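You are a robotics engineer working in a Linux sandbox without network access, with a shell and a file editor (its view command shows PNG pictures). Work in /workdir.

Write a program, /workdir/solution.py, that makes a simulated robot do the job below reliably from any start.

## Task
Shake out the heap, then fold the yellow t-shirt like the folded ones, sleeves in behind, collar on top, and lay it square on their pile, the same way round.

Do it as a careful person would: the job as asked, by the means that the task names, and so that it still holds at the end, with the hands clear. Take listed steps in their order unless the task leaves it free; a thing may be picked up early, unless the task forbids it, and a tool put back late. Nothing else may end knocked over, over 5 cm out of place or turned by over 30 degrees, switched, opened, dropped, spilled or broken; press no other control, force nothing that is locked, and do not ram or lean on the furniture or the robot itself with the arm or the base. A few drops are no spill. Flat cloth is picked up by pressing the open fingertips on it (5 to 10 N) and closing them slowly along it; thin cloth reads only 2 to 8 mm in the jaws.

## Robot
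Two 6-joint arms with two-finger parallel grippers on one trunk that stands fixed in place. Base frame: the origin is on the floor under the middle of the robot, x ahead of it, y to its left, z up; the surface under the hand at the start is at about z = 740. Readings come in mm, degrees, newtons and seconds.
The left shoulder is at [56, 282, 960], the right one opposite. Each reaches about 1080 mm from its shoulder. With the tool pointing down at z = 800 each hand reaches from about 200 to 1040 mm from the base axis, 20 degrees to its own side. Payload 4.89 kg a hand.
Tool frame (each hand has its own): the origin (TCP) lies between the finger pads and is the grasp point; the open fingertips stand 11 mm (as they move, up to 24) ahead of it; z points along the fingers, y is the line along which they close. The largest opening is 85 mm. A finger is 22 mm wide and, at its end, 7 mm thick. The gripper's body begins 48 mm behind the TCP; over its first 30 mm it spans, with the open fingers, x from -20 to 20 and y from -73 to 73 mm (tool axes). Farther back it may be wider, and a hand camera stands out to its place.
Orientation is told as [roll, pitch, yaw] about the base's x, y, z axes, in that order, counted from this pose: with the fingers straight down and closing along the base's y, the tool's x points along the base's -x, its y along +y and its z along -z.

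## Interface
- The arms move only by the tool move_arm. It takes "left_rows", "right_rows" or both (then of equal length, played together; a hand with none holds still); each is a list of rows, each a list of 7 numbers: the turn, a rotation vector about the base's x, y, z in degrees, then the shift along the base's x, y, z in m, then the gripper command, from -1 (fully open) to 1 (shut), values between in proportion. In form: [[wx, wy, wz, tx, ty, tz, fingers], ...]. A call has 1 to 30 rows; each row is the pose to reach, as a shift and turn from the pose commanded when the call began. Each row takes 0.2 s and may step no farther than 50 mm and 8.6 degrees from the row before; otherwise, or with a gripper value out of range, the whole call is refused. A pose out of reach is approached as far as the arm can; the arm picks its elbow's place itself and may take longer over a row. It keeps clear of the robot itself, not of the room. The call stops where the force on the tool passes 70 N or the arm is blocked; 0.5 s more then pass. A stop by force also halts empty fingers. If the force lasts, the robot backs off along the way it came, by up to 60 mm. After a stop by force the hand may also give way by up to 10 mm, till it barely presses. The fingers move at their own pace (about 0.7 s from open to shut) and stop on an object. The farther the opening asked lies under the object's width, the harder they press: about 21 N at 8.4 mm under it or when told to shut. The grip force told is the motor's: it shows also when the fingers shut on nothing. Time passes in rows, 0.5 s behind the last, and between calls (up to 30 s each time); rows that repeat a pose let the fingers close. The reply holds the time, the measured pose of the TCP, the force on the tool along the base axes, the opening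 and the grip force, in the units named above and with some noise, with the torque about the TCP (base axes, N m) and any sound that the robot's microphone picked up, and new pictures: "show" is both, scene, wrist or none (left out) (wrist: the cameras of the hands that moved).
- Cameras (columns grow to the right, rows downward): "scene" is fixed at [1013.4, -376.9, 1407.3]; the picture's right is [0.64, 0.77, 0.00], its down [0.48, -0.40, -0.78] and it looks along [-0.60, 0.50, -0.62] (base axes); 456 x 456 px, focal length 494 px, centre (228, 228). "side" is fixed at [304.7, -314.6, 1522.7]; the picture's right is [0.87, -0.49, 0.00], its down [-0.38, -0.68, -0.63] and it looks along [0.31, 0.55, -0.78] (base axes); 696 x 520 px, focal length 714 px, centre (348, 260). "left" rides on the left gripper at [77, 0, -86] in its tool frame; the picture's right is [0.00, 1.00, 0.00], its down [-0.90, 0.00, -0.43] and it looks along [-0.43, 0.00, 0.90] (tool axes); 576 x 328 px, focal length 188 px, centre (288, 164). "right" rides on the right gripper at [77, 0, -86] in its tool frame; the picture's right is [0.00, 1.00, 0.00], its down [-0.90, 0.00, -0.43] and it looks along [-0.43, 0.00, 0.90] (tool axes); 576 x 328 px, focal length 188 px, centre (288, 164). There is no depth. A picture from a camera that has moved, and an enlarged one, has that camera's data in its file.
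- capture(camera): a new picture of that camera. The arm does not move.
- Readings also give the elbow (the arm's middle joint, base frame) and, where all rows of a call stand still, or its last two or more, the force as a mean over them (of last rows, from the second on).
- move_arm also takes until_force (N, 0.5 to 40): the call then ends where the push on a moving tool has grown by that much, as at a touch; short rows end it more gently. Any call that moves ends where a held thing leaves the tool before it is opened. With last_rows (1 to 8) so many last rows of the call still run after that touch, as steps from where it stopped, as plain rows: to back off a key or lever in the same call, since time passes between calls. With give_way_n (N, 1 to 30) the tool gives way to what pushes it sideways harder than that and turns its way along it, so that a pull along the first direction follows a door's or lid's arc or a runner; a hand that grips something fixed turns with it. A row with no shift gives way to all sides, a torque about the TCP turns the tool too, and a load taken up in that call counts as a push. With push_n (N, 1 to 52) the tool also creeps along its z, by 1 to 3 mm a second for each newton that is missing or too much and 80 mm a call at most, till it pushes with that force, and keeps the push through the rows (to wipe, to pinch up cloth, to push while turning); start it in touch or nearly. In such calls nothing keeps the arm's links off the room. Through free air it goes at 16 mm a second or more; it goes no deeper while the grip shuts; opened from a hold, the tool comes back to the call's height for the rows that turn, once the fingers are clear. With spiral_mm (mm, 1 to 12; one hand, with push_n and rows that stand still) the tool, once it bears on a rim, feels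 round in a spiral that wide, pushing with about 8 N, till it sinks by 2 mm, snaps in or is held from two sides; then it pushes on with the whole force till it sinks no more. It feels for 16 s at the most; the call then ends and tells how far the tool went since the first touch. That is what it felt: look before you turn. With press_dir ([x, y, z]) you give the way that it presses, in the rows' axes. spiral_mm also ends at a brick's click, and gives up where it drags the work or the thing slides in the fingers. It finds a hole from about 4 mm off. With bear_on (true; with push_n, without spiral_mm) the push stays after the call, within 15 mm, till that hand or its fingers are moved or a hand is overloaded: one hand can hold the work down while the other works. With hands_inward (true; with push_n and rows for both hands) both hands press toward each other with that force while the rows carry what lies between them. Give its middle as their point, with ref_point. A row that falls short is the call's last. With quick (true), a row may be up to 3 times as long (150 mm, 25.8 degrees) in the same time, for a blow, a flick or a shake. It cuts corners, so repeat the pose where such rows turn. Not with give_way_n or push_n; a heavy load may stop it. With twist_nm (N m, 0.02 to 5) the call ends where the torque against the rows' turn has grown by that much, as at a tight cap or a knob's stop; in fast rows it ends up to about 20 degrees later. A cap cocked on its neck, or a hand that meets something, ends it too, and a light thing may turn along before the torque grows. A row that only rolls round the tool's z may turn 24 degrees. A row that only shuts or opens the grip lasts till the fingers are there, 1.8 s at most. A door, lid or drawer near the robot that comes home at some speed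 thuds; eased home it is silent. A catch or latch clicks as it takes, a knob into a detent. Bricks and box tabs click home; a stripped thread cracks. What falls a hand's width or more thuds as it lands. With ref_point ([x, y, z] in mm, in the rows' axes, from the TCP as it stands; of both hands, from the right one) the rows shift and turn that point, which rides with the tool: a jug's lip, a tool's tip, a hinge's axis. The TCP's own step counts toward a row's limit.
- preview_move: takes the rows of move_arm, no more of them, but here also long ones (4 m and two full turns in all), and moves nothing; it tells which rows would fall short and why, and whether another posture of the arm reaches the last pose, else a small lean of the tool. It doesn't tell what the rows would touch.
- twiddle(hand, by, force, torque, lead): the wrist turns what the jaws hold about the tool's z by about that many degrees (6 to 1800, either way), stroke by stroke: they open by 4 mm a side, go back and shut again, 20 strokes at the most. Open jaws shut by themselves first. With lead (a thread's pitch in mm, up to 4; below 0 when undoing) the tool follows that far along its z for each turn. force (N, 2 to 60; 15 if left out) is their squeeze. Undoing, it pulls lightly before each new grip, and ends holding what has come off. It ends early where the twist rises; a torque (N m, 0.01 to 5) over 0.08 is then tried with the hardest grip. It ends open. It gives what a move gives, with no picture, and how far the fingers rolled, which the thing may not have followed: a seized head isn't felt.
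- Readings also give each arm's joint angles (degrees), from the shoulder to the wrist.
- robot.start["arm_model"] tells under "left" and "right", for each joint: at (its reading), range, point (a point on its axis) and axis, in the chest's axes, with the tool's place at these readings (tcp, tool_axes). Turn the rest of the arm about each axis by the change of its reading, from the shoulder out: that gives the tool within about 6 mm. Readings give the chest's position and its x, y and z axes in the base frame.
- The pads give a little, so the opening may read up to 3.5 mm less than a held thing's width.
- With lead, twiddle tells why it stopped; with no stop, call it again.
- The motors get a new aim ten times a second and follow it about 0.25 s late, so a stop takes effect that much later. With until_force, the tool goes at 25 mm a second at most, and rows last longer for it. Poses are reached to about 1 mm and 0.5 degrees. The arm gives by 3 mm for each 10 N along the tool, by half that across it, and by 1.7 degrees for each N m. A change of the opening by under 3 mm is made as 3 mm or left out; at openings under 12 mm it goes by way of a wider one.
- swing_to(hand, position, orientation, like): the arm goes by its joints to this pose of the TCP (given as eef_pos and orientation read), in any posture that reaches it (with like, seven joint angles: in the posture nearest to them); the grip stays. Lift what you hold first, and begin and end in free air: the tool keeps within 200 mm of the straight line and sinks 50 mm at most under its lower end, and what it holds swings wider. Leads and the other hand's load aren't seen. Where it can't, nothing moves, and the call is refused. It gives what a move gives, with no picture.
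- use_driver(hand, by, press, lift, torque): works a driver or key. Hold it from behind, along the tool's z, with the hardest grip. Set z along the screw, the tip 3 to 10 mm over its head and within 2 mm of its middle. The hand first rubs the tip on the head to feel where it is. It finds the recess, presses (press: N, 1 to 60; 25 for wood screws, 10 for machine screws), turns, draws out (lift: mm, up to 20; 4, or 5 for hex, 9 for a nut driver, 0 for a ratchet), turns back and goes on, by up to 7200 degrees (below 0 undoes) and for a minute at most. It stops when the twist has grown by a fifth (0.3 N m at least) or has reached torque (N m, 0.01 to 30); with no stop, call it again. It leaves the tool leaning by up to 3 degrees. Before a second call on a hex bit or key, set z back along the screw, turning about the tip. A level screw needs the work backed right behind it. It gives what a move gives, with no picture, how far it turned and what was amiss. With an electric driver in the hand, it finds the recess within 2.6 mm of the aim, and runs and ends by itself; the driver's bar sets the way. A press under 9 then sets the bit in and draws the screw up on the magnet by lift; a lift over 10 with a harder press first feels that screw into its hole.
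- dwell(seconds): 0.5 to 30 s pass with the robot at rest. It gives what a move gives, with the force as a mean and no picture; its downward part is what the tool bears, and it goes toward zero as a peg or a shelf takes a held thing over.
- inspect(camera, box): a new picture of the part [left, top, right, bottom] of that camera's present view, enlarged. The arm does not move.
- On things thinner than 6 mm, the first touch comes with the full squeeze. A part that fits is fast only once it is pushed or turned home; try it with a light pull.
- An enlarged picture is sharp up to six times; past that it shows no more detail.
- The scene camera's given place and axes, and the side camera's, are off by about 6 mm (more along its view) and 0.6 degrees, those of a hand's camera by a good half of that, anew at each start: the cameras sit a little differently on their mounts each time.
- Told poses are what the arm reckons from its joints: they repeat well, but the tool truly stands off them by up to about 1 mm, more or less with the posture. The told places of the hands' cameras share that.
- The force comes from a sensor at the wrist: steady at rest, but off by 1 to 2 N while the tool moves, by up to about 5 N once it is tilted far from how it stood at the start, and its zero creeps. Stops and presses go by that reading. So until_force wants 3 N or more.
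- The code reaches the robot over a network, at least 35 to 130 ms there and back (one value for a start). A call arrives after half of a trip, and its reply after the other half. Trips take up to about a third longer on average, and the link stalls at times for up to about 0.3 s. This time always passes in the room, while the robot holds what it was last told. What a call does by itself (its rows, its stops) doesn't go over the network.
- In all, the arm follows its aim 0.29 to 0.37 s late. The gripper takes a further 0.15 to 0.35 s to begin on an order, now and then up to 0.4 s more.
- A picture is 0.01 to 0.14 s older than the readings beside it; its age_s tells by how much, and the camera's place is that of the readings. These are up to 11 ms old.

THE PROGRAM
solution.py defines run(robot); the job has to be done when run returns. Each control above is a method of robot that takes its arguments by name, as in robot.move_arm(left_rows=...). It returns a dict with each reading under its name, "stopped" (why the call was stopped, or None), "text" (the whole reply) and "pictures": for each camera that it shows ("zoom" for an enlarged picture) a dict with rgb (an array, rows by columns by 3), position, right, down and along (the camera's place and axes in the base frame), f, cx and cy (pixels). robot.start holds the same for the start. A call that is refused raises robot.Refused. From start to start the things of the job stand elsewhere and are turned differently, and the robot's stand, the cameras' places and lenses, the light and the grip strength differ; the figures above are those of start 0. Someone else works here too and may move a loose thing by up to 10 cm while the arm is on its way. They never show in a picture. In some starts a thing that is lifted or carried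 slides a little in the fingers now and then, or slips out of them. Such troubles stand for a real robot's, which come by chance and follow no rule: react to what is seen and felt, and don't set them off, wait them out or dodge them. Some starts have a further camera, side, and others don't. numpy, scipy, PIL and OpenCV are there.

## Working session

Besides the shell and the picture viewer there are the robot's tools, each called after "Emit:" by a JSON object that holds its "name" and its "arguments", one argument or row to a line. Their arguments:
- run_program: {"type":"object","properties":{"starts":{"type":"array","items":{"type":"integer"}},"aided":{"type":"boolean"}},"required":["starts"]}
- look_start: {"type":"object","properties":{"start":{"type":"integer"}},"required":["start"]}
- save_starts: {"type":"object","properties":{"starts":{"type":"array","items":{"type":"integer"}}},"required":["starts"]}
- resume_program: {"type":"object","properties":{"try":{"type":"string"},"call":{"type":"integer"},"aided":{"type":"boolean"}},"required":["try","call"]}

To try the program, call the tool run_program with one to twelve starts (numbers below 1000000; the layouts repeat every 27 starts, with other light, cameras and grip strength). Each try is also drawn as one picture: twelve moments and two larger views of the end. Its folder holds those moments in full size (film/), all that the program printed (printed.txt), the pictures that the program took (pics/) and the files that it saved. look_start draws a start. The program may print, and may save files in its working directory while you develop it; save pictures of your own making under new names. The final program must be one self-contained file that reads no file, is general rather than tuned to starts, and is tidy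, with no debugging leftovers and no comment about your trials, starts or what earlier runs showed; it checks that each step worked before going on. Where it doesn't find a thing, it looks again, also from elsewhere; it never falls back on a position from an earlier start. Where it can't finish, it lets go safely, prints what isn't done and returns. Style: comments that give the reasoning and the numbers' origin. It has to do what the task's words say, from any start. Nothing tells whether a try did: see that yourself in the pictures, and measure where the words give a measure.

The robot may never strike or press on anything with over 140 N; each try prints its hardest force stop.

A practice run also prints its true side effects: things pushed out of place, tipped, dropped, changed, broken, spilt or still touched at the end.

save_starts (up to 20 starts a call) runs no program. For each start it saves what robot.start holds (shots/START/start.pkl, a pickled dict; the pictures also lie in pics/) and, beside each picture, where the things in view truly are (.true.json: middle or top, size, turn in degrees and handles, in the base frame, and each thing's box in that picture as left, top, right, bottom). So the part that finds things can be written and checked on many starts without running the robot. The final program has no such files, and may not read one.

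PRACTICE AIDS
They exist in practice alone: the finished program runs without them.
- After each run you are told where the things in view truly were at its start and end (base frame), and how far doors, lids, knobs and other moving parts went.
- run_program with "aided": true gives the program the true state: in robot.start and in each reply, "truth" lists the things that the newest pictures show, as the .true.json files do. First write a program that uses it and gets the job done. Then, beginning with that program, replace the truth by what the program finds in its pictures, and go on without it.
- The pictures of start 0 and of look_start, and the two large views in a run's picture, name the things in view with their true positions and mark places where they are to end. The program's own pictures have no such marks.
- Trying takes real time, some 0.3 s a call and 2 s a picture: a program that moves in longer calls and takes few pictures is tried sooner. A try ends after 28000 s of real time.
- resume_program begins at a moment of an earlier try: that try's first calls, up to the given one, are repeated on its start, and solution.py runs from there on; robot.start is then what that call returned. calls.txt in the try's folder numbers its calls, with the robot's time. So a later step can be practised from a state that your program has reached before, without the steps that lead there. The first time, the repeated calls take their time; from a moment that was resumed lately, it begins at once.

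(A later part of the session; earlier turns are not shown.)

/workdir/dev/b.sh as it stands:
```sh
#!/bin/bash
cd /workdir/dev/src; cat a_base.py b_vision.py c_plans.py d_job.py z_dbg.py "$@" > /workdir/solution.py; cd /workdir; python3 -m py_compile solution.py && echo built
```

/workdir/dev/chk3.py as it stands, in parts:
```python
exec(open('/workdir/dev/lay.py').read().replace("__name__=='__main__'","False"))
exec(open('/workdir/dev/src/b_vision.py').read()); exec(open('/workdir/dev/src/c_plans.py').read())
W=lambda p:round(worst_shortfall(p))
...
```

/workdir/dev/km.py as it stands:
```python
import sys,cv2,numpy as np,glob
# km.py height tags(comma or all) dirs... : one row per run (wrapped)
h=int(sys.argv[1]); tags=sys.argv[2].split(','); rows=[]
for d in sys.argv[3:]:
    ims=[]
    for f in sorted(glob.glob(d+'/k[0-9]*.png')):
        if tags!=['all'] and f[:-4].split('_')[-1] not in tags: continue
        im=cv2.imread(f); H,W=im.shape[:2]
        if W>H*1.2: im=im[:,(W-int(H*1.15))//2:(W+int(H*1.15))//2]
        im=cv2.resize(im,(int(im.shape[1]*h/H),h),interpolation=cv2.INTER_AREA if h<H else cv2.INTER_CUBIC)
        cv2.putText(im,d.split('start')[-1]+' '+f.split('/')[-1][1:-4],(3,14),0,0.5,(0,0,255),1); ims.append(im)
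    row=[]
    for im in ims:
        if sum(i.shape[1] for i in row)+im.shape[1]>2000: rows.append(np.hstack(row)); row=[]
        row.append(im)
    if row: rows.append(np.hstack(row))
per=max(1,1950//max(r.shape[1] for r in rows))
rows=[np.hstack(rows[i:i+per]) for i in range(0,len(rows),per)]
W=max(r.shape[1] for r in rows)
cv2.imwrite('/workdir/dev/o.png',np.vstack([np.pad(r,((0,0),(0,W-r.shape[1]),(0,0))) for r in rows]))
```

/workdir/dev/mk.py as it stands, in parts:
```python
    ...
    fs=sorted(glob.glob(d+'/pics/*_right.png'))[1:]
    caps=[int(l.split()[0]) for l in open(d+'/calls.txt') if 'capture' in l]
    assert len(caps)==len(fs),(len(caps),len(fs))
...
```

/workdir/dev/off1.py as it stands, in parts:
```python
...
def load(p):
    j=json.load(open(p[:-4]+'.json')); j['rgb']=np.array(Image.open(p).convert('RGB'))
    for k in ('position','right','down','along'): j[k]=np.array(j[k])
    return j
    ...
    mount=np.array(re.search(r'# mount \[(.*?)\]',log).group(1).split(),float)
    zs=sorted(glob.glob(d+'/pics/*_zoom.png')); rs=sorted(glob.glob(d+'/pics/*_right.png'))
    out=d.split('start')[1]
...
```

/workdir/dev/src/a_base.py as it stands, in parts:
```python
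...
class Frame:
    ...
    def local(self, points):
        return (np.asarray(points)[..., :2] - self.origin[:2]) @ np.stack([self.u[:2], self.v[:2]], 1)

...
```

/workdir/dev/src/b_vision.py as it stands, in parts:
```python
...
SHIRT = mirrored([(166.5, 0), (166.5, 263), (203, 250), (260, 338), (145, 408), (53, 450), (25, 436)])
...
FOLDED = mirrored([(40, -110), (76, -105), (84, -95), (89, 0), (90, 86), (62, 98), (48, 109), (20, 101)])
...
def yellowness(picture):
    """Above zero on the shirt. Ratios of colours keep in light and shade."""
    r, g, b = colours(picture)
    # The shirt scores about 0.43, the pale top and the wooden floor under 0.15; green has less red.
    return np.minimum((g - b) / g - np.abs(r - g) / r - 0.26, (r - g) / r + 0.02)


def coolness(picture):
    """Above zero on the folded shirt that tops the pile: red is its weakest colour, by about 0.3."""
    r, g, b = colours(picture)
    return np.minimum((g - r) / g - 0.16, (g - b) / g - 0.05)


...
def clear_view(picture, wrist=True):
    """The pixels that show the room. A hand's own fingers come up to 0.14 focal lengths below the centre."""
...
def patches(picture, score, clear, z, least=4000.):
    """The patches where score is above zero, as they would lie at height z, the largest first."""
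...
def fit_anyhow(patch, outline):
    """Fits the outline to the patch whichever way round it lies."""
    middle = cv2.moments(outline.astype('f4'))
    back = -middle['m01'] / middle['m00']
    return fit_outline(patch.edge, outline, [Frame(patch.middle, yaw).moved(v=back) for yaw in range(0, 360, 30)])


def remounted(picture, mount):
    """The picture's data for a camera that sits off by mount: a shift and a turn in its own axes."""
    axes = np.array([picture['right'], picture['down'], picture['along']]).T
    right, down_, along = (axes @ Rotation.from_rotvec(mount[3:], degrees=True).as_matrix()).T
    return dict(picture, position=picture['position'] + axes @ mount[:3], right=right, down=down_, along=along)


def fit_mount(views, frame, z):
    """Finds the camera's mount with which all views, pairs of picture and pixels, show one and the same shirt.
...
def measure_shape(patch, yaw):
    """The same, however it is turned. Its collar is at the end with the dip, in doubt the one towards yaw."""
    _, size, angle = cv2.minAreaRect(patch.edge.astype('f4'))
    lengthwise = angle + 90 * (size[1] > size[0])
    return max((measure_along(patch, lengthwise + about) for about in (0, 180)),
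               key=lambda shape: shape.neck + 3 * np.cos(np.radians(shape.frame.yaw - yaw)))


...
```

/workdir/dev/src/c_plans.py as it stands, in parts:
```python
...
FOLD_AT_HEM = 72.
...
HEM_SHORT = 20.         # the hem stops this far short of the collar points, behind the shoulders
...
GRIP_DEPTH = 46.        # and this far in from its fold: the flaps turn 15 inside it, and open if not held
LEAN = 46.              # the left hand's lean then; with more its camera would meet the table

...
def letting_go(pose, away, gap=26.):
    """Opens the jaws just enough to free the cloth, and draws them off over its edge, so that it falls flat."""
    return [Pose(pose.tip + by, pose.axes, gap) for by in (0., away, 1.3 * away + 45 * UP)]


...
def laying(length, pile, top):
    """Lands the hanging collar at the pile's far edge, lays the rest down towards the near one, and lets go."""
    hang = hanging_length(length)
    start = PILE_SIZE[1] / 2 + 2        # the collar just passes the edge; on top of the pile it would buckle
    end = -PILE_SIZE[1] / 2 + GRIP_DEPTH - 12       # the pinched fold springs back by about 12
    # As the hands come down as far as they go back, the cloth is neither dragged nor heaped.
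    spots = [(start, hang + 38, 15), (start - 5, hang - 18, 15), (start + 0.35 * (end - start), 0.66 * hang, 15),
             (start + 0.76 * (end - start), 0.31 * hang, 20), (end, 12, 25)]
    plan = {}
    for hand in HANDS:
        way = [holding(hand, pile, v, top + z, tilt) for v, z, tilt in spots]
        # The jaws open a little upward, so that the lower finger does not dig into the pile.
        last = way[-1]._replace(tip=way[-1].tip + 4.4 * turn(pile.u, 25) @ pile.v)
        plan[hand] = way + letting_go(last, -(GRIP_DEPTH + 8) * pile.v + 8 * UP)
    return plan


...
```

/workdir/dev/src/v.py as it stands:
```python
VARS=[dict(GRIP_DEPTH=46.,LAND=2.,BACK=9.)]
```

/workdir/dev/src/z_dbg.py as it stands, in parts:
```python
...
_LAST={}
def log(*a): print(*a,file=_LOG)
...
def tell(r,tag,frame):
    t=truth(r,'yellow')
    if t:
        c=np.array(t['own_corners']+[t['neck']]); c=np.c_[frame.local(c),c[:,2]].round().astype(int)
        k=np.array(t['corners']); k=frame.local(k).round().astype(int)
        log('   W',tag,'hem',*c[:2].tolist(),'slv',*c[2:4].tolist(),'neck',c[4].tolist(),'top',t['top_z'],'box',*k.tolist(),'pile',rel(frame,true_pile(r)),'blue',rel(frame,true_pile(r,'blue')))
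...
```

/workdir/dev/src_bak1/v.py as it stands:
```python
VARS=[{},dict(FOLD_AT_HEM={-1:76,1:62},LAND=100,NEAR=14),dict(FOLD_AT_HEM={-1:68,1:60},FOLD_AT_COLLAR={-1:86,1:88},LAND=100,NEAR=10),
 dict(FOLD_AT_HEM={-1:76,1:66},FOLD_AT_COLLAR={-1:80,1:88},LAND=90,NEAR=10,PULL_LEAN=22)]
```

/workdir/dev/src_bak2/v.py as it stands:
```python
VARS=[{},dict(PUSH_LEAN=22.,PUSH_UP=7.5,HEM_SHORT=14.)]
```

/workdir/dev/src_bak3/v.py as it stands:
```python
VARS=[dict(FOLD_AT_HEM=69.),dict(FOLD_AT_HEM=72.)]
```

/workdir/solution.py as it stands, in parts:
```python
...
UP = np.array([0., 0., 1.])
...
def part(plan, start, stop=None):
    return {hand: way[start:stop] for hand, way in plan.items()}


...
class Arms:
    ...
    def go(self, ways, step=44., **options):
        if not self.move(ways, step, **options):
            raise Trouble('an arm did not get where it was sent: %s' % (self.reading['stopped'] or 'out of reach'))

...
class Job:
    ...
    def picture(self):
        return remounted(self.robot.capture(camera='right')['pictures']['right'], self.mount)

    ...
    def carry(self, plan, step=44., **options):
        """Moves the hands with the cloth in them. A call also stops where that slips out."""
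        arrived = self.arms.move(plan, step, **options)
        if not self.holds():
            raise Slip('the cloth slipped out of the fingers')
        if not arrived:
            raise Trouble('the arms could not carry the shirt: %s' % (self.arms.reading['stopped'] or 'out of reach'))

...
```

View /workdir/dev/o.png

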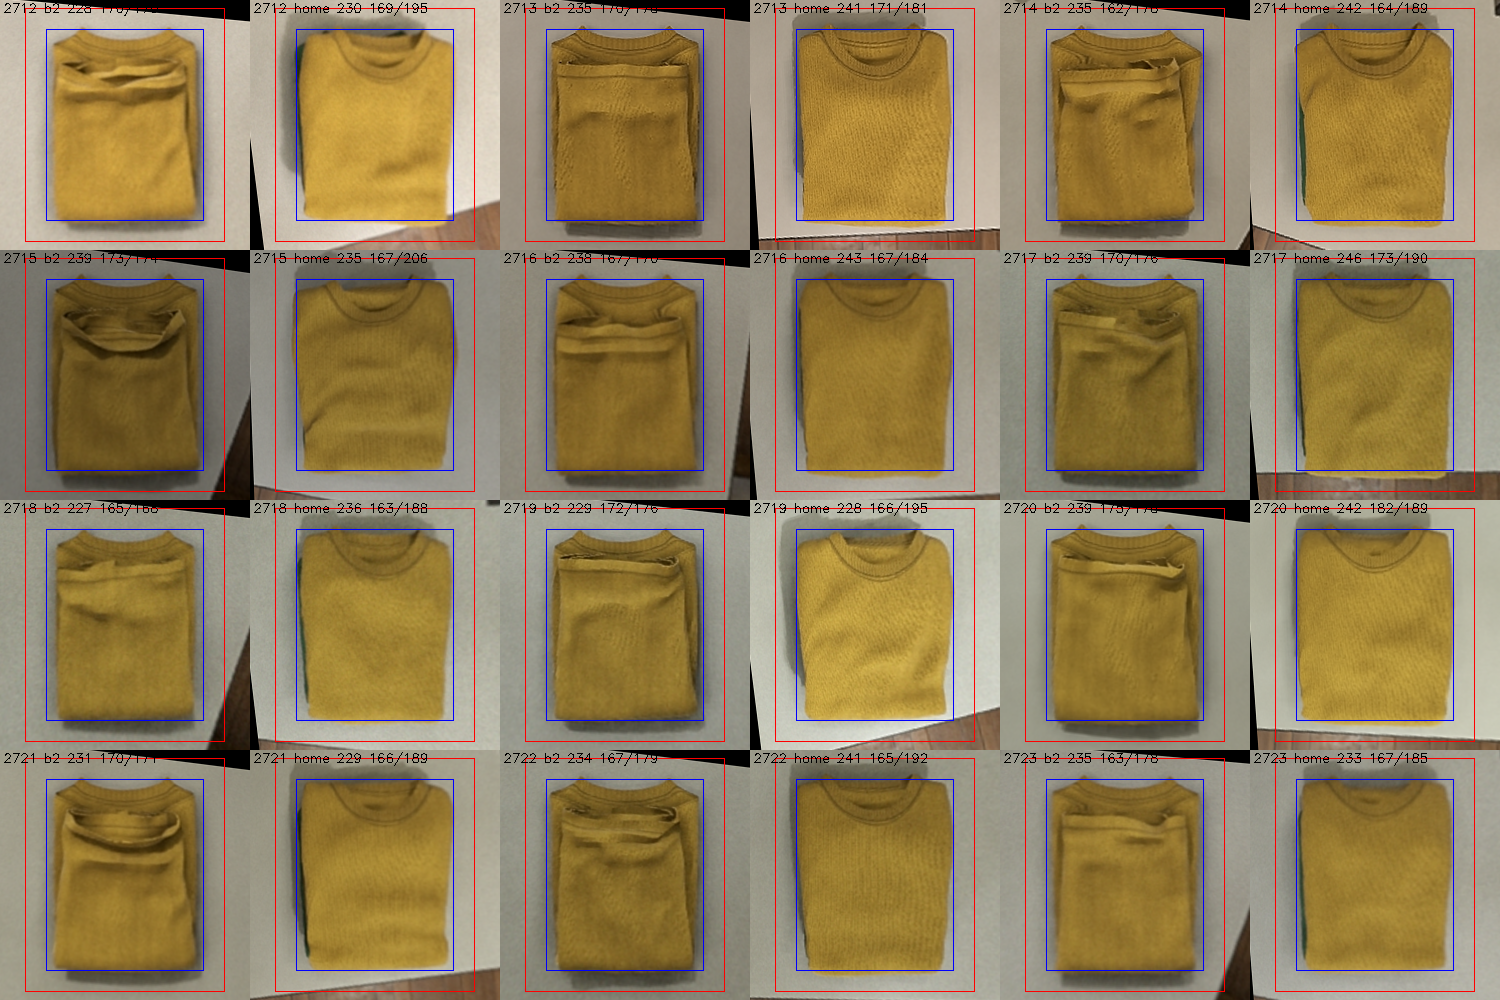

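```bash
cd /workdir; cat > dev/ev.py <<'E'
# ev.py runs... : outline of the laid shirt in the pile's frame, from the run's own pictures
import sys,glob
sys.path.insert(0,'/workdir/dev')
from off1 import *
R=[]
for d in sys.argv[1:]:
    fs=sorted(glob.glob(d+'/pics/*_right.png'))[1:]
    caps=[int(l.split()[0]) for l in open(d+'/calls.txt') if 'capture' in l]
    pics=[load(f) for f in fs]
    k=next(i for i in range(1,len(caps)) if caps[i]-caps[i-1]>=4 and caps[i+1]-caps[i]<=3 and caps[i+2]-caps[i+1]<=3)
    pa=patches(pics[k],yellowness(pics[k]),clear_view(pics[k]),742)[0]; fr=fit_anyhow(pa,SHIRT).frame
    mount,err=fit_mount([(p,patches(p,yellowness(p),clear_view(p),742)[0].pixels) for p in pics[k:k+3]],fr,742)
    pics=[remounted(p,mount) for p in pics]
    hang=max(i for i,p in enumerate(pics) if i>1 and caps[i]-caps[i-1]==6 and caps[i-1]-caps[i-2]==2)
    for p in pics[:hang-1]:
        for pa in patches(p,coolness(p),clear_view(p),774):
            if pa.whole and 25e3<pa.area<5e4:
                f=fit_anyhow(pa,FOLDED)
                if f.share>0.8: pile=f.frame
    Y=lambda p,z:patches(p,yellowness(p),clear_view(p),z)[0]
    b=measure_shape(Y(pics[hang-2],750),pile.yaw+180)
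    pa=Y(pics[hang+1],791); s=measure_shape(pa,pile.yaw); e=pile.local(pa.edge)
    fill=pa.area/np.prod(np.ptp(e,axis=0))
    r=[b.length,*b.widths,e[:,0].min(),e[:,0].max(),e[:,1].min(),pile.local(s.frame.origin)[1],e[:,1].max(),*np.ptp(e,axis=0),*s.widths,100*fill]
    R.append(r); print(d.split('start')[-1].ljust(6),*('%5.0f'%x for x in r))
print('       ',*('%5s'%x for x in 'bL bw0 bw1 umin umax vmin fold vmax W L w0 w1 fill'.split()))
print('mean  ',*('%5.0f'%x for x in np.mean(R,0))); print('sd    ',*('%5.1f'%x for x in np.std(R,0)))
E
python3 dev/ev.py runs/060_*; python3 dev/ev.py runs/043_start270* runs/043_start2711 | tail -2
```

```text
2712     234   174   174   -90   105  -136  -130   103   195   239   172   198    88
2713     238   171   179   -94    92  -121  -120   124   186   246   171   185    91
2714     238   164   180   -95    94  -124  -122   124   189   248   166   189    89
2715     238   173   174  -105    95  -121  -117   119   200   240   165   208    85
2716     243   170   173   -90    95  -129  -127   121   185   251   170   186    92
2717     237   169   175   -90    95  -123  -121   124   185   247   170   188    92
2718     236   171   174   -89   101  -126  -124   125   190   251   169   194    90
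2719     233   175   178   -93    99  -114  -114   117   192   231   169   197    90
2720     237   173   177   -92    95  -112  -112   127   186   239   178   188    93
2721     234   172   173   -88   101  -114  -113   118   189   231   168   191    92
2722     233   166   179   -92    95  -119  -117   123   187   242   165   191    91
2723     239   165   181   -89    93  -114  -112   125   182   239   168   184    92
           bL   bw0   bw1  umin  umax  vmin  fold  vmax     W     L    w0    w1  fill
mean     237   170   176   -92    97  -121  -119   121   189   242   169   192    90
sd       2.8   3.4   2.7   4.5   3.8   6.7   5.7   6.1   4.6   6.4   3.4   6.5   2.0
mean     235   173   176   -95    98  -119  -118   121   193   240   174   195    91
sd       3.4   2.9   3.2   4.1   3.9   3.2   3.1   1.3   4.4   3.6   2.9   5.1   0.8
```

```bash
cd /workdir; cp solution.py dev/final_060.py; cp -r dev/src dev/src_bak4; python3 - <<'E'
p='dev/src/c_plans.py'
s=open(p).read()
s=s.replace("letting_go(last, -(GRIP_DEPTH + 8) * pile.v + 8 * UP)","letting_go(last, -(GRIP_DEPTH + 8) * pile.v + REL_UP * UP, REL_GAP)")
s=s.replace("LEAN = 46. ","REL_UP = 8.\nREL_GAP = 26.\nLEAN = 46. ")
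open(p,'w').write(s)
E
cat > dev/src/t16.py <<'E'
_sd=Job.set_down
def _set_down(self,plan,step=44.):
    if step!=22: return _sd(self,plan,step)
    self.carry(part(plan,0,-3),step)
    self.picture(); tell(_LAST['r'],'before',self.pile)
    self.arms.go({hand: [way[-3]] * 4 + way[-2:] for hand, way in plan.items()}, step=14)
Job.set_down=_set_down
B=dict(HEM_SHORT=10.,FOLD_AT_HEM=75.)
VARS=[dict(B),dict(B,REL_GAP=42.),dict(B,REL_GAP=42.,REL_UP=24.)]
E
dev/b.sh t16.py
cat > dev/st2.py <<'E'
import sys,re,numpy as np
for d in sys.argv[1:]:
    L=open(d+'/log.txt').read().split('\n')
    def W(tag):
        w=[l for l in L if 'W '+tag in l]
        return w and [list(map(int,x)) for x in re.findall(r'\[(-?\d+), (-?\d+), (-?\d+)\]',w[-1])], w and [list(map(int,x)) for x in re.findall(r'\[(-?\d+), (-?\d+)\]',w[-1])], w and re.search(r'top (\d+)',w[-1]).group(1)
    try:
        i=max(k for k,l in enumerate(L) if l.startswith('# glimpse'))
        g=re.findall(r' g ([\d.]+)/',[l for l in L[:i] if l.startswith('  [')][-1])
        sh=[l for l in L[i:] if l.startswith('# shape')][0]
        b,_,_=W('before'); p,box,top=W('pile'); box=np.array(box)
        print(d.split('start')[-1].ljust(4),L[0][4:].replace("'",'')[-42:].ljust(42),'g',*g,'neck',b[4][1] if b else '','->',*p[4][:2],'slv dv',*[p[k][1]-b[k][1] for k in (2,3) if b],'hem',p[0][:2],p[1][:2],'v',box[:,1].min(),'top',top,re.search(r'length=(\d+)',sh).group(1),re.search(r'widths=(\[.*?\])',sh).group(1),'b',re.search(r'bulge=(\d+)',sh).group(1))
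    except Exception as e: print(d,'?',repr(e))
E
```

```text
built
```

Emit:
{"name": "run_program", "arguments": {
  "starts": [93,97,99,105,120,124,126,132,147,151,153,159],
  "aided": true
}}

```text
start 93: the program ran to its end; ended at 218 s after 103 calls; force stops 0; side effects: none; picture: runs/061_start93/film.png
truly, at the start (base frame, mm): yellow t-shirt middle [671.0, -33.0, 742.0], its own corners (two of the hem, then the upper outer ends) [[621.0, -314.0, 742.0], [389.0, -75.0, 742.0], [578.0, 228.0, 743.0], [929.0, -135.0, 743.0]], the middle of its top edge [817.0, 108.0, 742.0], 100% lying open
truly, at the end (base frame, mm): yellow t-shirt middle [869.0, -357.0, 794.0], its own corners (two of the hem, then the upper outer ends) [[916.0, -273.0, 788.0], [963.0, -346.0, 791.0], [899.0, -301.0, 801.0], [925.0, -373.0, 793.0]], the middle of its top edge [959.0, -284.0, 783.0], 28% lying open; folded green t-shirt middle [875.0, -358.0, 771.0], turned -60.0 degrees; folded blue t-shirt middle [888.0, -361.0, 750.0], turned -61.0 degrees
Measured: the shirt lies within 16 mm of the edges of the pile, 13 mm of its size and 6 degrees of its direction, and sticks out by 1 mm
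Done: the shirt lies folded on the pile.

start 97: the program ran to its end; ended at 214 s after 102 calls; force stops 0; side effects: none; picture: runs/061_start97/film.png
truly, at the start (base frame, mm): yellow t-shirt middle [650.0, -88.0, 742.0], its own corners (two of the hem, then the upper outer ends) [[585.0, -366.0, 742.0], [366.0, -115.0, 742.0], [570.0, 178.0, 743.0], [902.0, -202.0, 743.0]], the middle of its top edge [802.0, 46.0, 742.0], 100% lying open; folded green t-shirt middle [880.0, -488.0, 771.0], turned -46.0 degrees; folded blue t-shirt middle [895.0, -488.0, 750.0], turned -49.0 degrees
truly, at the end (base frame, mm): yellow t-shirt middle [872.0, -498.0, 795.0], its own corners (two of the hem, then the upper outer ends) [[907.0, -436.0, 785.0], [953.0, -478.0, 799.0], [879.0, -422.0, 804.0], [923.0, -504.0, 802.0]], the middle of its top edge [959.0, -407.0, 782.0], 28% lying open; folded green t-shirt middle [877.0, -487.0, 771.0], turned -48.0 degrees; folded blue t-shirt middle [889.0, -486.0, 750.0], turned -48.0 degrees
Measured: the shirt lies within 9 mm of the edges of the pile, 14 mm of its size and 1 degrees of its direction, and sticks out by 2 mm
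Done: the shirt lies folded on the pile.

start 99: the program ran to its end; ended at 217 s after 105 calls; force stops 0; side effects: none; picture: runs/061_start99/film.png
truly, at the start (base frame, mm): yellow t-shirt middle [620.0, -117.0, 742.0], its own corners (two of the hem, then the upper outer ends) [[561.0, -396.0, 742.0], [336.0, -150.0, 742.0], [535.0, 146.0, 743.0], [874.0, -227.0, 743.0]], the middle of its top edge [770.0, 19.0, 742.0], 100% lying open; folded green t-shirt middle [876.0, -505.0, 771.0], turned -35.0 degrees; folded blue t-shirt middle [886.0, -495.0, 750.0], turned -38.0 degrees
truly, at the end (base frame, mm): yellow t-shirt middle [869.0, -512.0, 795.0], its own corners (two of the hem, then the upper outer ends) [[880.0, -427.0, 788.0], [952.0, -470.0, 786.0], [872.0, -437.0, 803.0], [928.0, -518.0, 792.0]], the middle of its top edge [934.0, -404.0, 783.0], 29% lying open; folded green t-shirt middle [882.0, -488.0, 771.0], turned -37.0 degrees; folded blue t-shirt middle [890.0, -479.0, 750.0], turned -37.0 degrees
Stopped: not neat: the shirt lies within 23 mm of the edges of the pile, 26 mm of its size and 3 degrees of its direction, and sticks out by 3 mm
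Not done: laying it neatly on the pile

start 105: the program ran to its end; ended at 219 s after 102 calls; force stops 0; side effects: none; picture: runs/061_start105/film.png
truly, at the start (base frame, mm): yellow t-shirt middle [612.0, -58.0, 742.0], its own corners (two of the hem, then the upper outer ends) [[575.0, -341.0, 742.0], [332.0, -113.0, 742.0], [507.0, 199.0, 743.0], [875.0, -147.0, 743.0]], the middle of its top edge [751.0, 90.0, 742.0], 100% lying open; folded green t-shirt middle [807.0, -431.0, 771.0], turned -22.0 degrees; folded blue t-shirt middle [818.0, -425.0, 750.0], turned -24.0 degrees
truly, at the end (base frame, mm): yellow t-shirt middle [796.0, -440.0, 796.0], its own corners (two of the hem, then the upper outer ends) [[792.0, -357.0, 785.0], [839.0, -381.0, 800.0], [754.0, -386.0, 813.0], [851.0, -418.0, 802.0]], the middle of its top edge [821.0, -323.0, 783.0], 27% lying open; folded green t-shirt middle [803.0, -430.0, 771.0], turned -17.0 degrees; folded blue t-shirt middle [813.0, -429.0, 750.0], turned -19.0 degrees
Measured: the shirt lies within 10 mm of the edges of the pile, 10 mm of its size and 4 degrees of its direction, and sticks out by 2 mm
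Done: the shirt lies folded on the pile.

start 120: the program ran to its end; ended at 216 s after 103 calls; force stops 0; side effects: none; picture: runs/061_start120/film.png
truly, at the start (base frame, mm): yellow t-shirt middle [671.0, -33.0, 742.0], its own corners (two of the hem, then the upper outer ends) [[621.0, -314.0, 742.0], [389.0, -75.0, 742.0], [578.0, 228.0, 743.0], [929.0, -135.0, 743.0]], the middle of its top edge [817.0, 108.0, 742.0], 100% lying open; folded green t-shirt middle [882.0, -358.0, 771.0], turned -59.0 degrees; folded blue t-shirt middle [896.0, -362.0, 750.0], turned -61.0 degrees
truly, at the end (base frame, mm): yellow t-shirt middle [867.0, -366.0, 795.0], its own corners (two of the hem, then the upper outer ends) [[926.0, -299.0, 785.0], [959.0, -360.0, 786.0], [881.0, -306.0, 799.0], [917.0, -397.0, 794.0]], the middle of its top edge [978.0, -306.0, 783.0], 28% lying open; folded green t-shirt middle [875.0, -356.0, 771.0], turned -61.0 degrees; folded blue t-shirt middle [888.0, -360.0, 750.0], turned -61.0 degrees
Measured: the shirt lies within 10 mm of the edges of the pile, 12 mm of its size and 0 degrees of its direction, and sticks out by 1 mm
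Done: the shirt lies folded on the pile.

start 124: the program ran to its end; ended at 210 s after 102 calls; force stops 0; side effects: none; picture: runs/061_start124/film.png
truly, at the start (base frame, mm): yellow t-shirt middle [650.0, -88.0, 742.0], its own corners (two of the hem, then the upper outer ends) [[585.0, -366.0, 742.0], [366.0, -115.0, 742.0], [570.0, 178.0, 743.0], [902.0, -202.0, 743.0]], the middle of its top edge [802.0, 46.0, 742.0], 100% lying open
truly, at the end (base frame, mm): yellow t-shirt middle [875.0, -492.0, 794.0], its own corners (two of the hem, then the upper outer ends) [[912.0, -406.0, 786.0], [970.0, -473.0, 785.0], [875.0, -426.0, 799.0], [933.0, -482.0, 794.0]], the middle of its top edge [959.0, -402.0, 778.0], 28% lying open; folded green t-shirt middle [877.0, -486.0, 771.0], turned -48.0 degrees; folded blue t-shirt middle [890.0, -485.0, 750.0], turned -48.0 degrees
Measured: the shirt lies within 9 mm of the edges of the pile, 8 mm of its size and 3 degrees of its direction, and sticks out by 2 mm
Done: the shirt lies folded on the pile.

start 126: the program ran to its end; ended at 216 s after 106 calls; force stops 0; side effects: none; picture: runs/061_start126/film.png
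truly, at the start (base frame, mm): yellow t-shirt middle [620.0, -117.0, 742.0], its own corners (two of the hem, then the upper outer ends) [[560.0, -397.0, 742.0], [336.0, -150.0, 742.0], [535.0, 146.0, 743.0], [874.0, -227.0, 743.0]], the middle of its top edge [770.0, 19.0, 742.0], 100% lying open; folded green t-shirt middle [876.0, -505.0, 771.0], turned -35.0 degrees; folded blue t-shirt middle [885.0, -495.0, 750.0], turned -38.0 degrees
truly, at the end (base frame, mm): yellow t-shirt middle [871.0, -508.0, 797.0], its own corners (two of the hem, then the upper outer ends) [[899.0, -435.0, 785.0], [948.0, -465.0, 793.0], [853.0, -432.0, 802.0], [934.0, -508.0, 805.0]], the middle of its top edge [943.0, -401.0, 783.0], 28% lying open; folded green t-shirt middle [878.0, -494.0, 771.0], turned -38.0 degrees; folded blue t-shirt middle [886.0, -485.0, 750.0], turned -38.0 degrees
Measured: the shirt lies within 9 mm of the edges of the pile, 16 mm of its size and 2 degrees of its direction, and sticks out by 5 mm
Done: the shirt lies folded on the pile.

start 132: the program ran to its end; ended at 218 s after 102 calls; force stops 0; side effects: none; picture: runs/061_start132/film.png
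truly, at the start (base frame, mm): yellow t-shirt middle [612.0, -58.0, 742.0], its own corners (two of the hem, then the upper outer ends) [[575.0, -341.0, 742.0], [332.0, -113.0, 742.0], [507.0, 199.0, 743.0], [875.0, -147.0, 743.0]], the middle of its top edge [751.0, 90.0, 742.0], 100% lying open; folded green t-shirt middle [807.0, -431.0, 771.0], turned -22.0 degrees; folded blue t-shirt middle [818.0, -425.0, 750.0], turned -24.0 degrees
truly, at the end (base frame, mm): yellow t-shirt middle [806.0, -438.0, 795.0], its own corners (two of the hem, then the upper outer ends) [[804.0, -359.0, 787.0], [873.0, -376.0, 786.0], [783.0, -379.0, 800.0], [860.0, -428.0, 791.0]], the middle of its top edge [831.0, -312.0, 776.0], 28% lying open; folded green t-shirt middle [805.0, -429.0, 771.0], turned -17.0 degrees; folded blue t-shirt middle [815.0, -428.0, 750.0], turned -18.0 degrees
Measured: the shirt lies within 8 mm of the edges of the pile, 10 mm of its size and 2 degrees of its direction, and sticks out by 1 mm
Done: the shirt lies folded on the pile.

start 147: the program ran to its end; ended at 221 s after 103 calls; force stops 0; side effects: none; picture: runs/061_start147/film.png
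truly, at the start (base frame, mm): yellow t-shirt middle [671.0, -33.0, 742.0], its own corners (two of the hem, then the upper outer ends) [[621.0, -314.0, 742.0], [389.0, -75.0, 742.0], [578.0, 228.0, 743.0], [929.0, -135.0, 743.0]], the middle of its top edge [817.0, 108.0, 742.0], 100% lying open; folded green t-shirt middle [882.0, -359.0, 771.0], turned -59.0 degrees; folded blue t-shirt middle [896.0, -362.0, 750.0], turned -61.0 degrees
truly, at the end (base frame, mm): yellow t-shirt middle [865.0, -371.0, 796.0], its own corners (two of the hem, then the upper outer ends) [[928.0, -287.0, 792.0], [956.0, -353.0, 786.0], [878.0, -309.0, 808.0], [924.0, -396.0, 799.0]], the middle of its top edge [970.0, -321.0, 783.0], 27% lying open; folded green t-shirt middle [875.0, -360.0, 771.0], turned -60.0 degrees; folded blue t-shirt middle [888.0, -362.0, 750.0], turned -61.0 degrees
Measured: the shirt lies within 7 mm of the edges of the pile, 3 mm of its size and 0 degrees of its direction, and sticks out by 3 mm
Done: the shirt lies folded on the pile.

start 151: the program ran to its end; ended at 215 s after 102 calls; force stops 0; side effects: none; picture: runs/061_start151/film.png
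truly, at the start (base frame, mm): yellow t-shirt middle [650.0, -88.0, 742.0], its own corners (two of the hem, then the upper outer ends) [[585.0, -366.0, 742.0], [366.0, -115.0, 742.0], [570.0, 177.0, 743.0], [902.0, -202.0, 743.0]], the middle of its top edge [802.0, 46.0, 742.0], 100% lying open
truly, at the end (base frame, mm): yellow t-shirt middle [871.0, -492.0, 796.0], its own corners (two of the hem, then the upper outer ends) [[911.0, -426.0, 785.0], [956.0, -485.0, 795.0], [872.0, -421.0, 800.0], [932.0, -497.0, 799.0]], the middle of its top edge [961.0, -407.0, 779.0], 27% lying open; folded green t-shirt middle [875.0, -487.0, 771.0], turned -49.0 degrees; folded blue t-shirt middle [888.0, -487.0, 750.0], turned -49.0 degrees
Measured: the shirt lies within 10 mm of the edges of the pile, 5 mm of its size and 0 degrees of its direction, and sticks out by 2 mm
Done: the shirt lies folded on the pile.

start 153: the program ran to its end; ended at 212 s after 104 calls; force stops 0; side effects: none; picture: runs/061_start153/film.png
truly, at the start (base frame, mm): yellow t-shirt middle [620.0, -117.0, 742.0], its own corners (two of the hem, then the upper outer ends) [[560.0, -397.0, 742.0], [336.0, -150.0, 742.0], [535.0, 146.0, 743.0], [874.0, -227.0, 743.0]], the middle of its top edge [770.0, 19.0, 742.0], 100% lying open; folded green t-shirt middle [876.0, -505.0, 771.0], turned -35.0 degrees; folded blue t-shirt middle [885.0, -495.0, 750.0], turned -38.0 degrees
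truly, at the end (base frame, mm): yellow t-shirt middle [880.0, -500.0, 797.0], its own corners (two of the hem, then the upper outer ends) [[909.0, -424.0, 787.0], [958.0, -451.0, 788.0], [872.0, -439.0, 810.0], [945.0, -492.0, 801.0]], the middle of its top edge [952.0, -414.0, 787.0], 25% lying open; folded green t-shirt middle [883.0, -490.0, 771.0], turned -37.0 degrees; folded blue t-shirt middle [890.0, -483.0, 750.0], turned -37.0 degrees
Measured: the shirt lies within 7 mm of the edges of the pile, 4 mm of its size and 1 degrees of its direction, and sticks out by 2 mm
Done: the shirt lies folded on the pile.

start 159: the program ran to its end; ended at 212 s after 102 calls; force stops 0; side effects: none; picture: runs/061_start159/film.png
truly, at the start (base frame, mm): yellow t-shirt middle [612.0, -58.0, 742.0], its own corners (two of the hem, then the upper outer ends) [[575.0, -341.0, 742.0], [332.0, -113.0, 742.0], [507.0, 199.0, 743.0], [875.0, -147.0, 743.0]], the middle of its top edge [751.0, 90.0, 742.0], 100% lying open; folded green t-shirt middle [807.0, -431.0, 771.0], turned -22.0 degrees; folded blue t-shirt middle [818.0, -425.0, 750.0], turned -24.0 degrees
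truly, at the end (base frame, mm): yellow t-shirt middle [807.0, -442.0, 795.0], its own corners (two of the hem, then the upper outer ends) [[807.0, -360.0, 786.0], [857.0, -391.0, 797.0], [785.0, -380.0, 796.0], [849.0, -423.0, 795.0]], the middle of its top edge [855.0, -323.0, 778.0], 28% lying open; folded green t-shirt middle [803.0, -431.0, 771.0], turned -19.0 degrees; folded blue t-shirt middle [814.0, -431.0, 750.0], turned -20.0 degrees
Measured: the shirt lies within 11 mm of the edges of the pile, 9 mm of its size and 2 degrees of its direction, and sticks out by 2 mm
Done: the shirt lies folded on the pile.
```

```bash
cd /workdir; R=$(ls -d runs/061_* | sort -t t -k3 -n); python3 dev/st2.py $R; python3 dev/km.py 250 bundle,pile $R
```

```text
93   {HEM_SHORT: 10.0, FOLD_AT_HEM: 75.0}       g 7.9 6.5 neck 110 -> -23 111 slv dv 1 0 hem [-54, 80] [33, 83] v -108 top 818 223 [172.9 205. ] b 0
97   {HEM_SHORT: 10.0, FOLD_AT_HEM: 75.0}       g 7.9 6.7 neck 117 -> -7 118 slv dv 1 3 hem [-23, 60] [40, 66] v -109 top 814 237 [176.4 186.8] b 1
99   {HEM_SHORT: 10.0, FOLD_AT_HEM: 75.0}       g 7.0 7.0 neck 114 -> -15 101 slv dv -8 -3 hem [-45, 51] [39, 60] v -120 top 818 244 [173.3 192.6] b 2
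105  {HEM_SHORT: 10.0, FOLD_AT_HEM: 75.0}       g 7.1 7.6 neck 107 -> -16 107 slv dv 3 2 hem [-35, 68] [17, 58] v -111 top 821 232 [167.8 189.9] b 2
120  T: 10.0, FOLD_AT_HEM: 75.0, REL_GAP: 42.0} g 7.3 6.8 neck 116 -> 8 116 slv dv 2 1 hem [-24, 75] [45, 72] v -105 top 816 238 [175.8 194.1] b 1
124  T: 10.0, FOLD_AT_HEM: 75.0, REL_GAP: 42.0} g 6.5 6.5 neck 118 -> -10 118 slv dv 3 0 hem [-40, 81] [49, 80] v -99 top 817 229 [171.8 198.3] b 1
126  T: 10.0, FOLD_AT_HEM: 75.0, REL_GAP: 42.0} g 7.9 7.2 neck 114 -> -8 115 slv dv 2 1 hem [-22, 61] [35, 67] v -105 top 819 239 [171.9 182.1] b 5
132  T: 10.0, FOLD_AT_HEM: 75.0, REL_GAP: 42.0} g 6.9 6.4 neck 120 -> -13 120 slv dv 2 2 hem [-27, 69] [46, 72] v -103 top 815 235 [174.4 190. ] b 1
147  AT_HEM: 75.0, REL_GAP: 42.0, REL_UP: 24.0} g 7.3 7.5 neck 100 -> 12 102 slv dv 4 2 hem [-40, 84] [32, 75] v -106 top 820 226 [170.3 197.7] b 2
151  AT_HEM: 75.0, REL_GAP: 42.0, REL_UP: 24.0} g 6.8 7.3 neck 117 -> -2 118 slv dv 2 1 hem [-22, 71] [52, 65] v -98 top 821 232 [169.1 197.7] b 1
153  AT_HEM: 75.0, REL_GAP: 42.0, REL_UP: 24.0} g 7.8 8.1 neck 104 -> 6 105 slv dv 2 3 hem [-23, 71] [33, 79] v -99 top 817 230 [165.4 189.8] b 1
159  AT_HEM: 75.0, REL_GAP: 42.0, REL_UP: 24.0} g 7.2 7.2 neck 120 -> 10 121 slv dv 1 1 hem [-24, 71] [33, 58] v -98 top 818 234 [169.6 194.3] b 1
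```

View /workdir/dev/o.png

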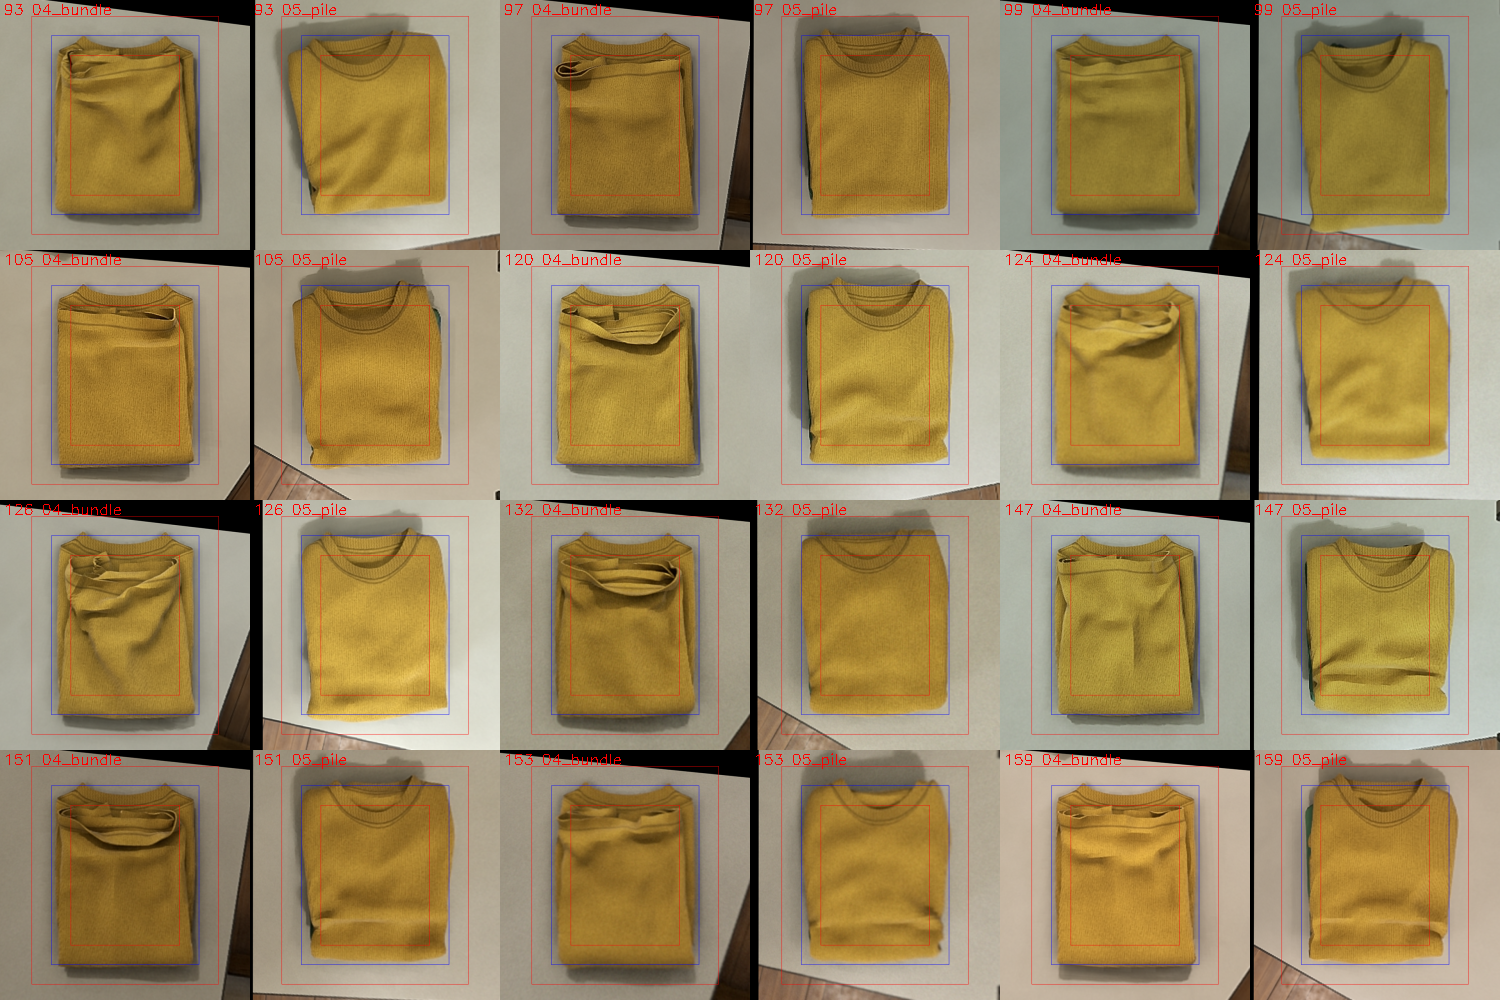

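```bash
cd /workdir; sed -i '/^B=dict/d;/^VARS=/d' dev/src/t16.py; echo "VARS=[dict(HEM_SHORT=12.,FOLD_AT_HEM=74.,GRIP_DEPTH=41.,REL_GAP=35.,REL_UP=7.)]" > dev/src/v.py; dev/b.sh t16.py v.py
```

```text
built
```

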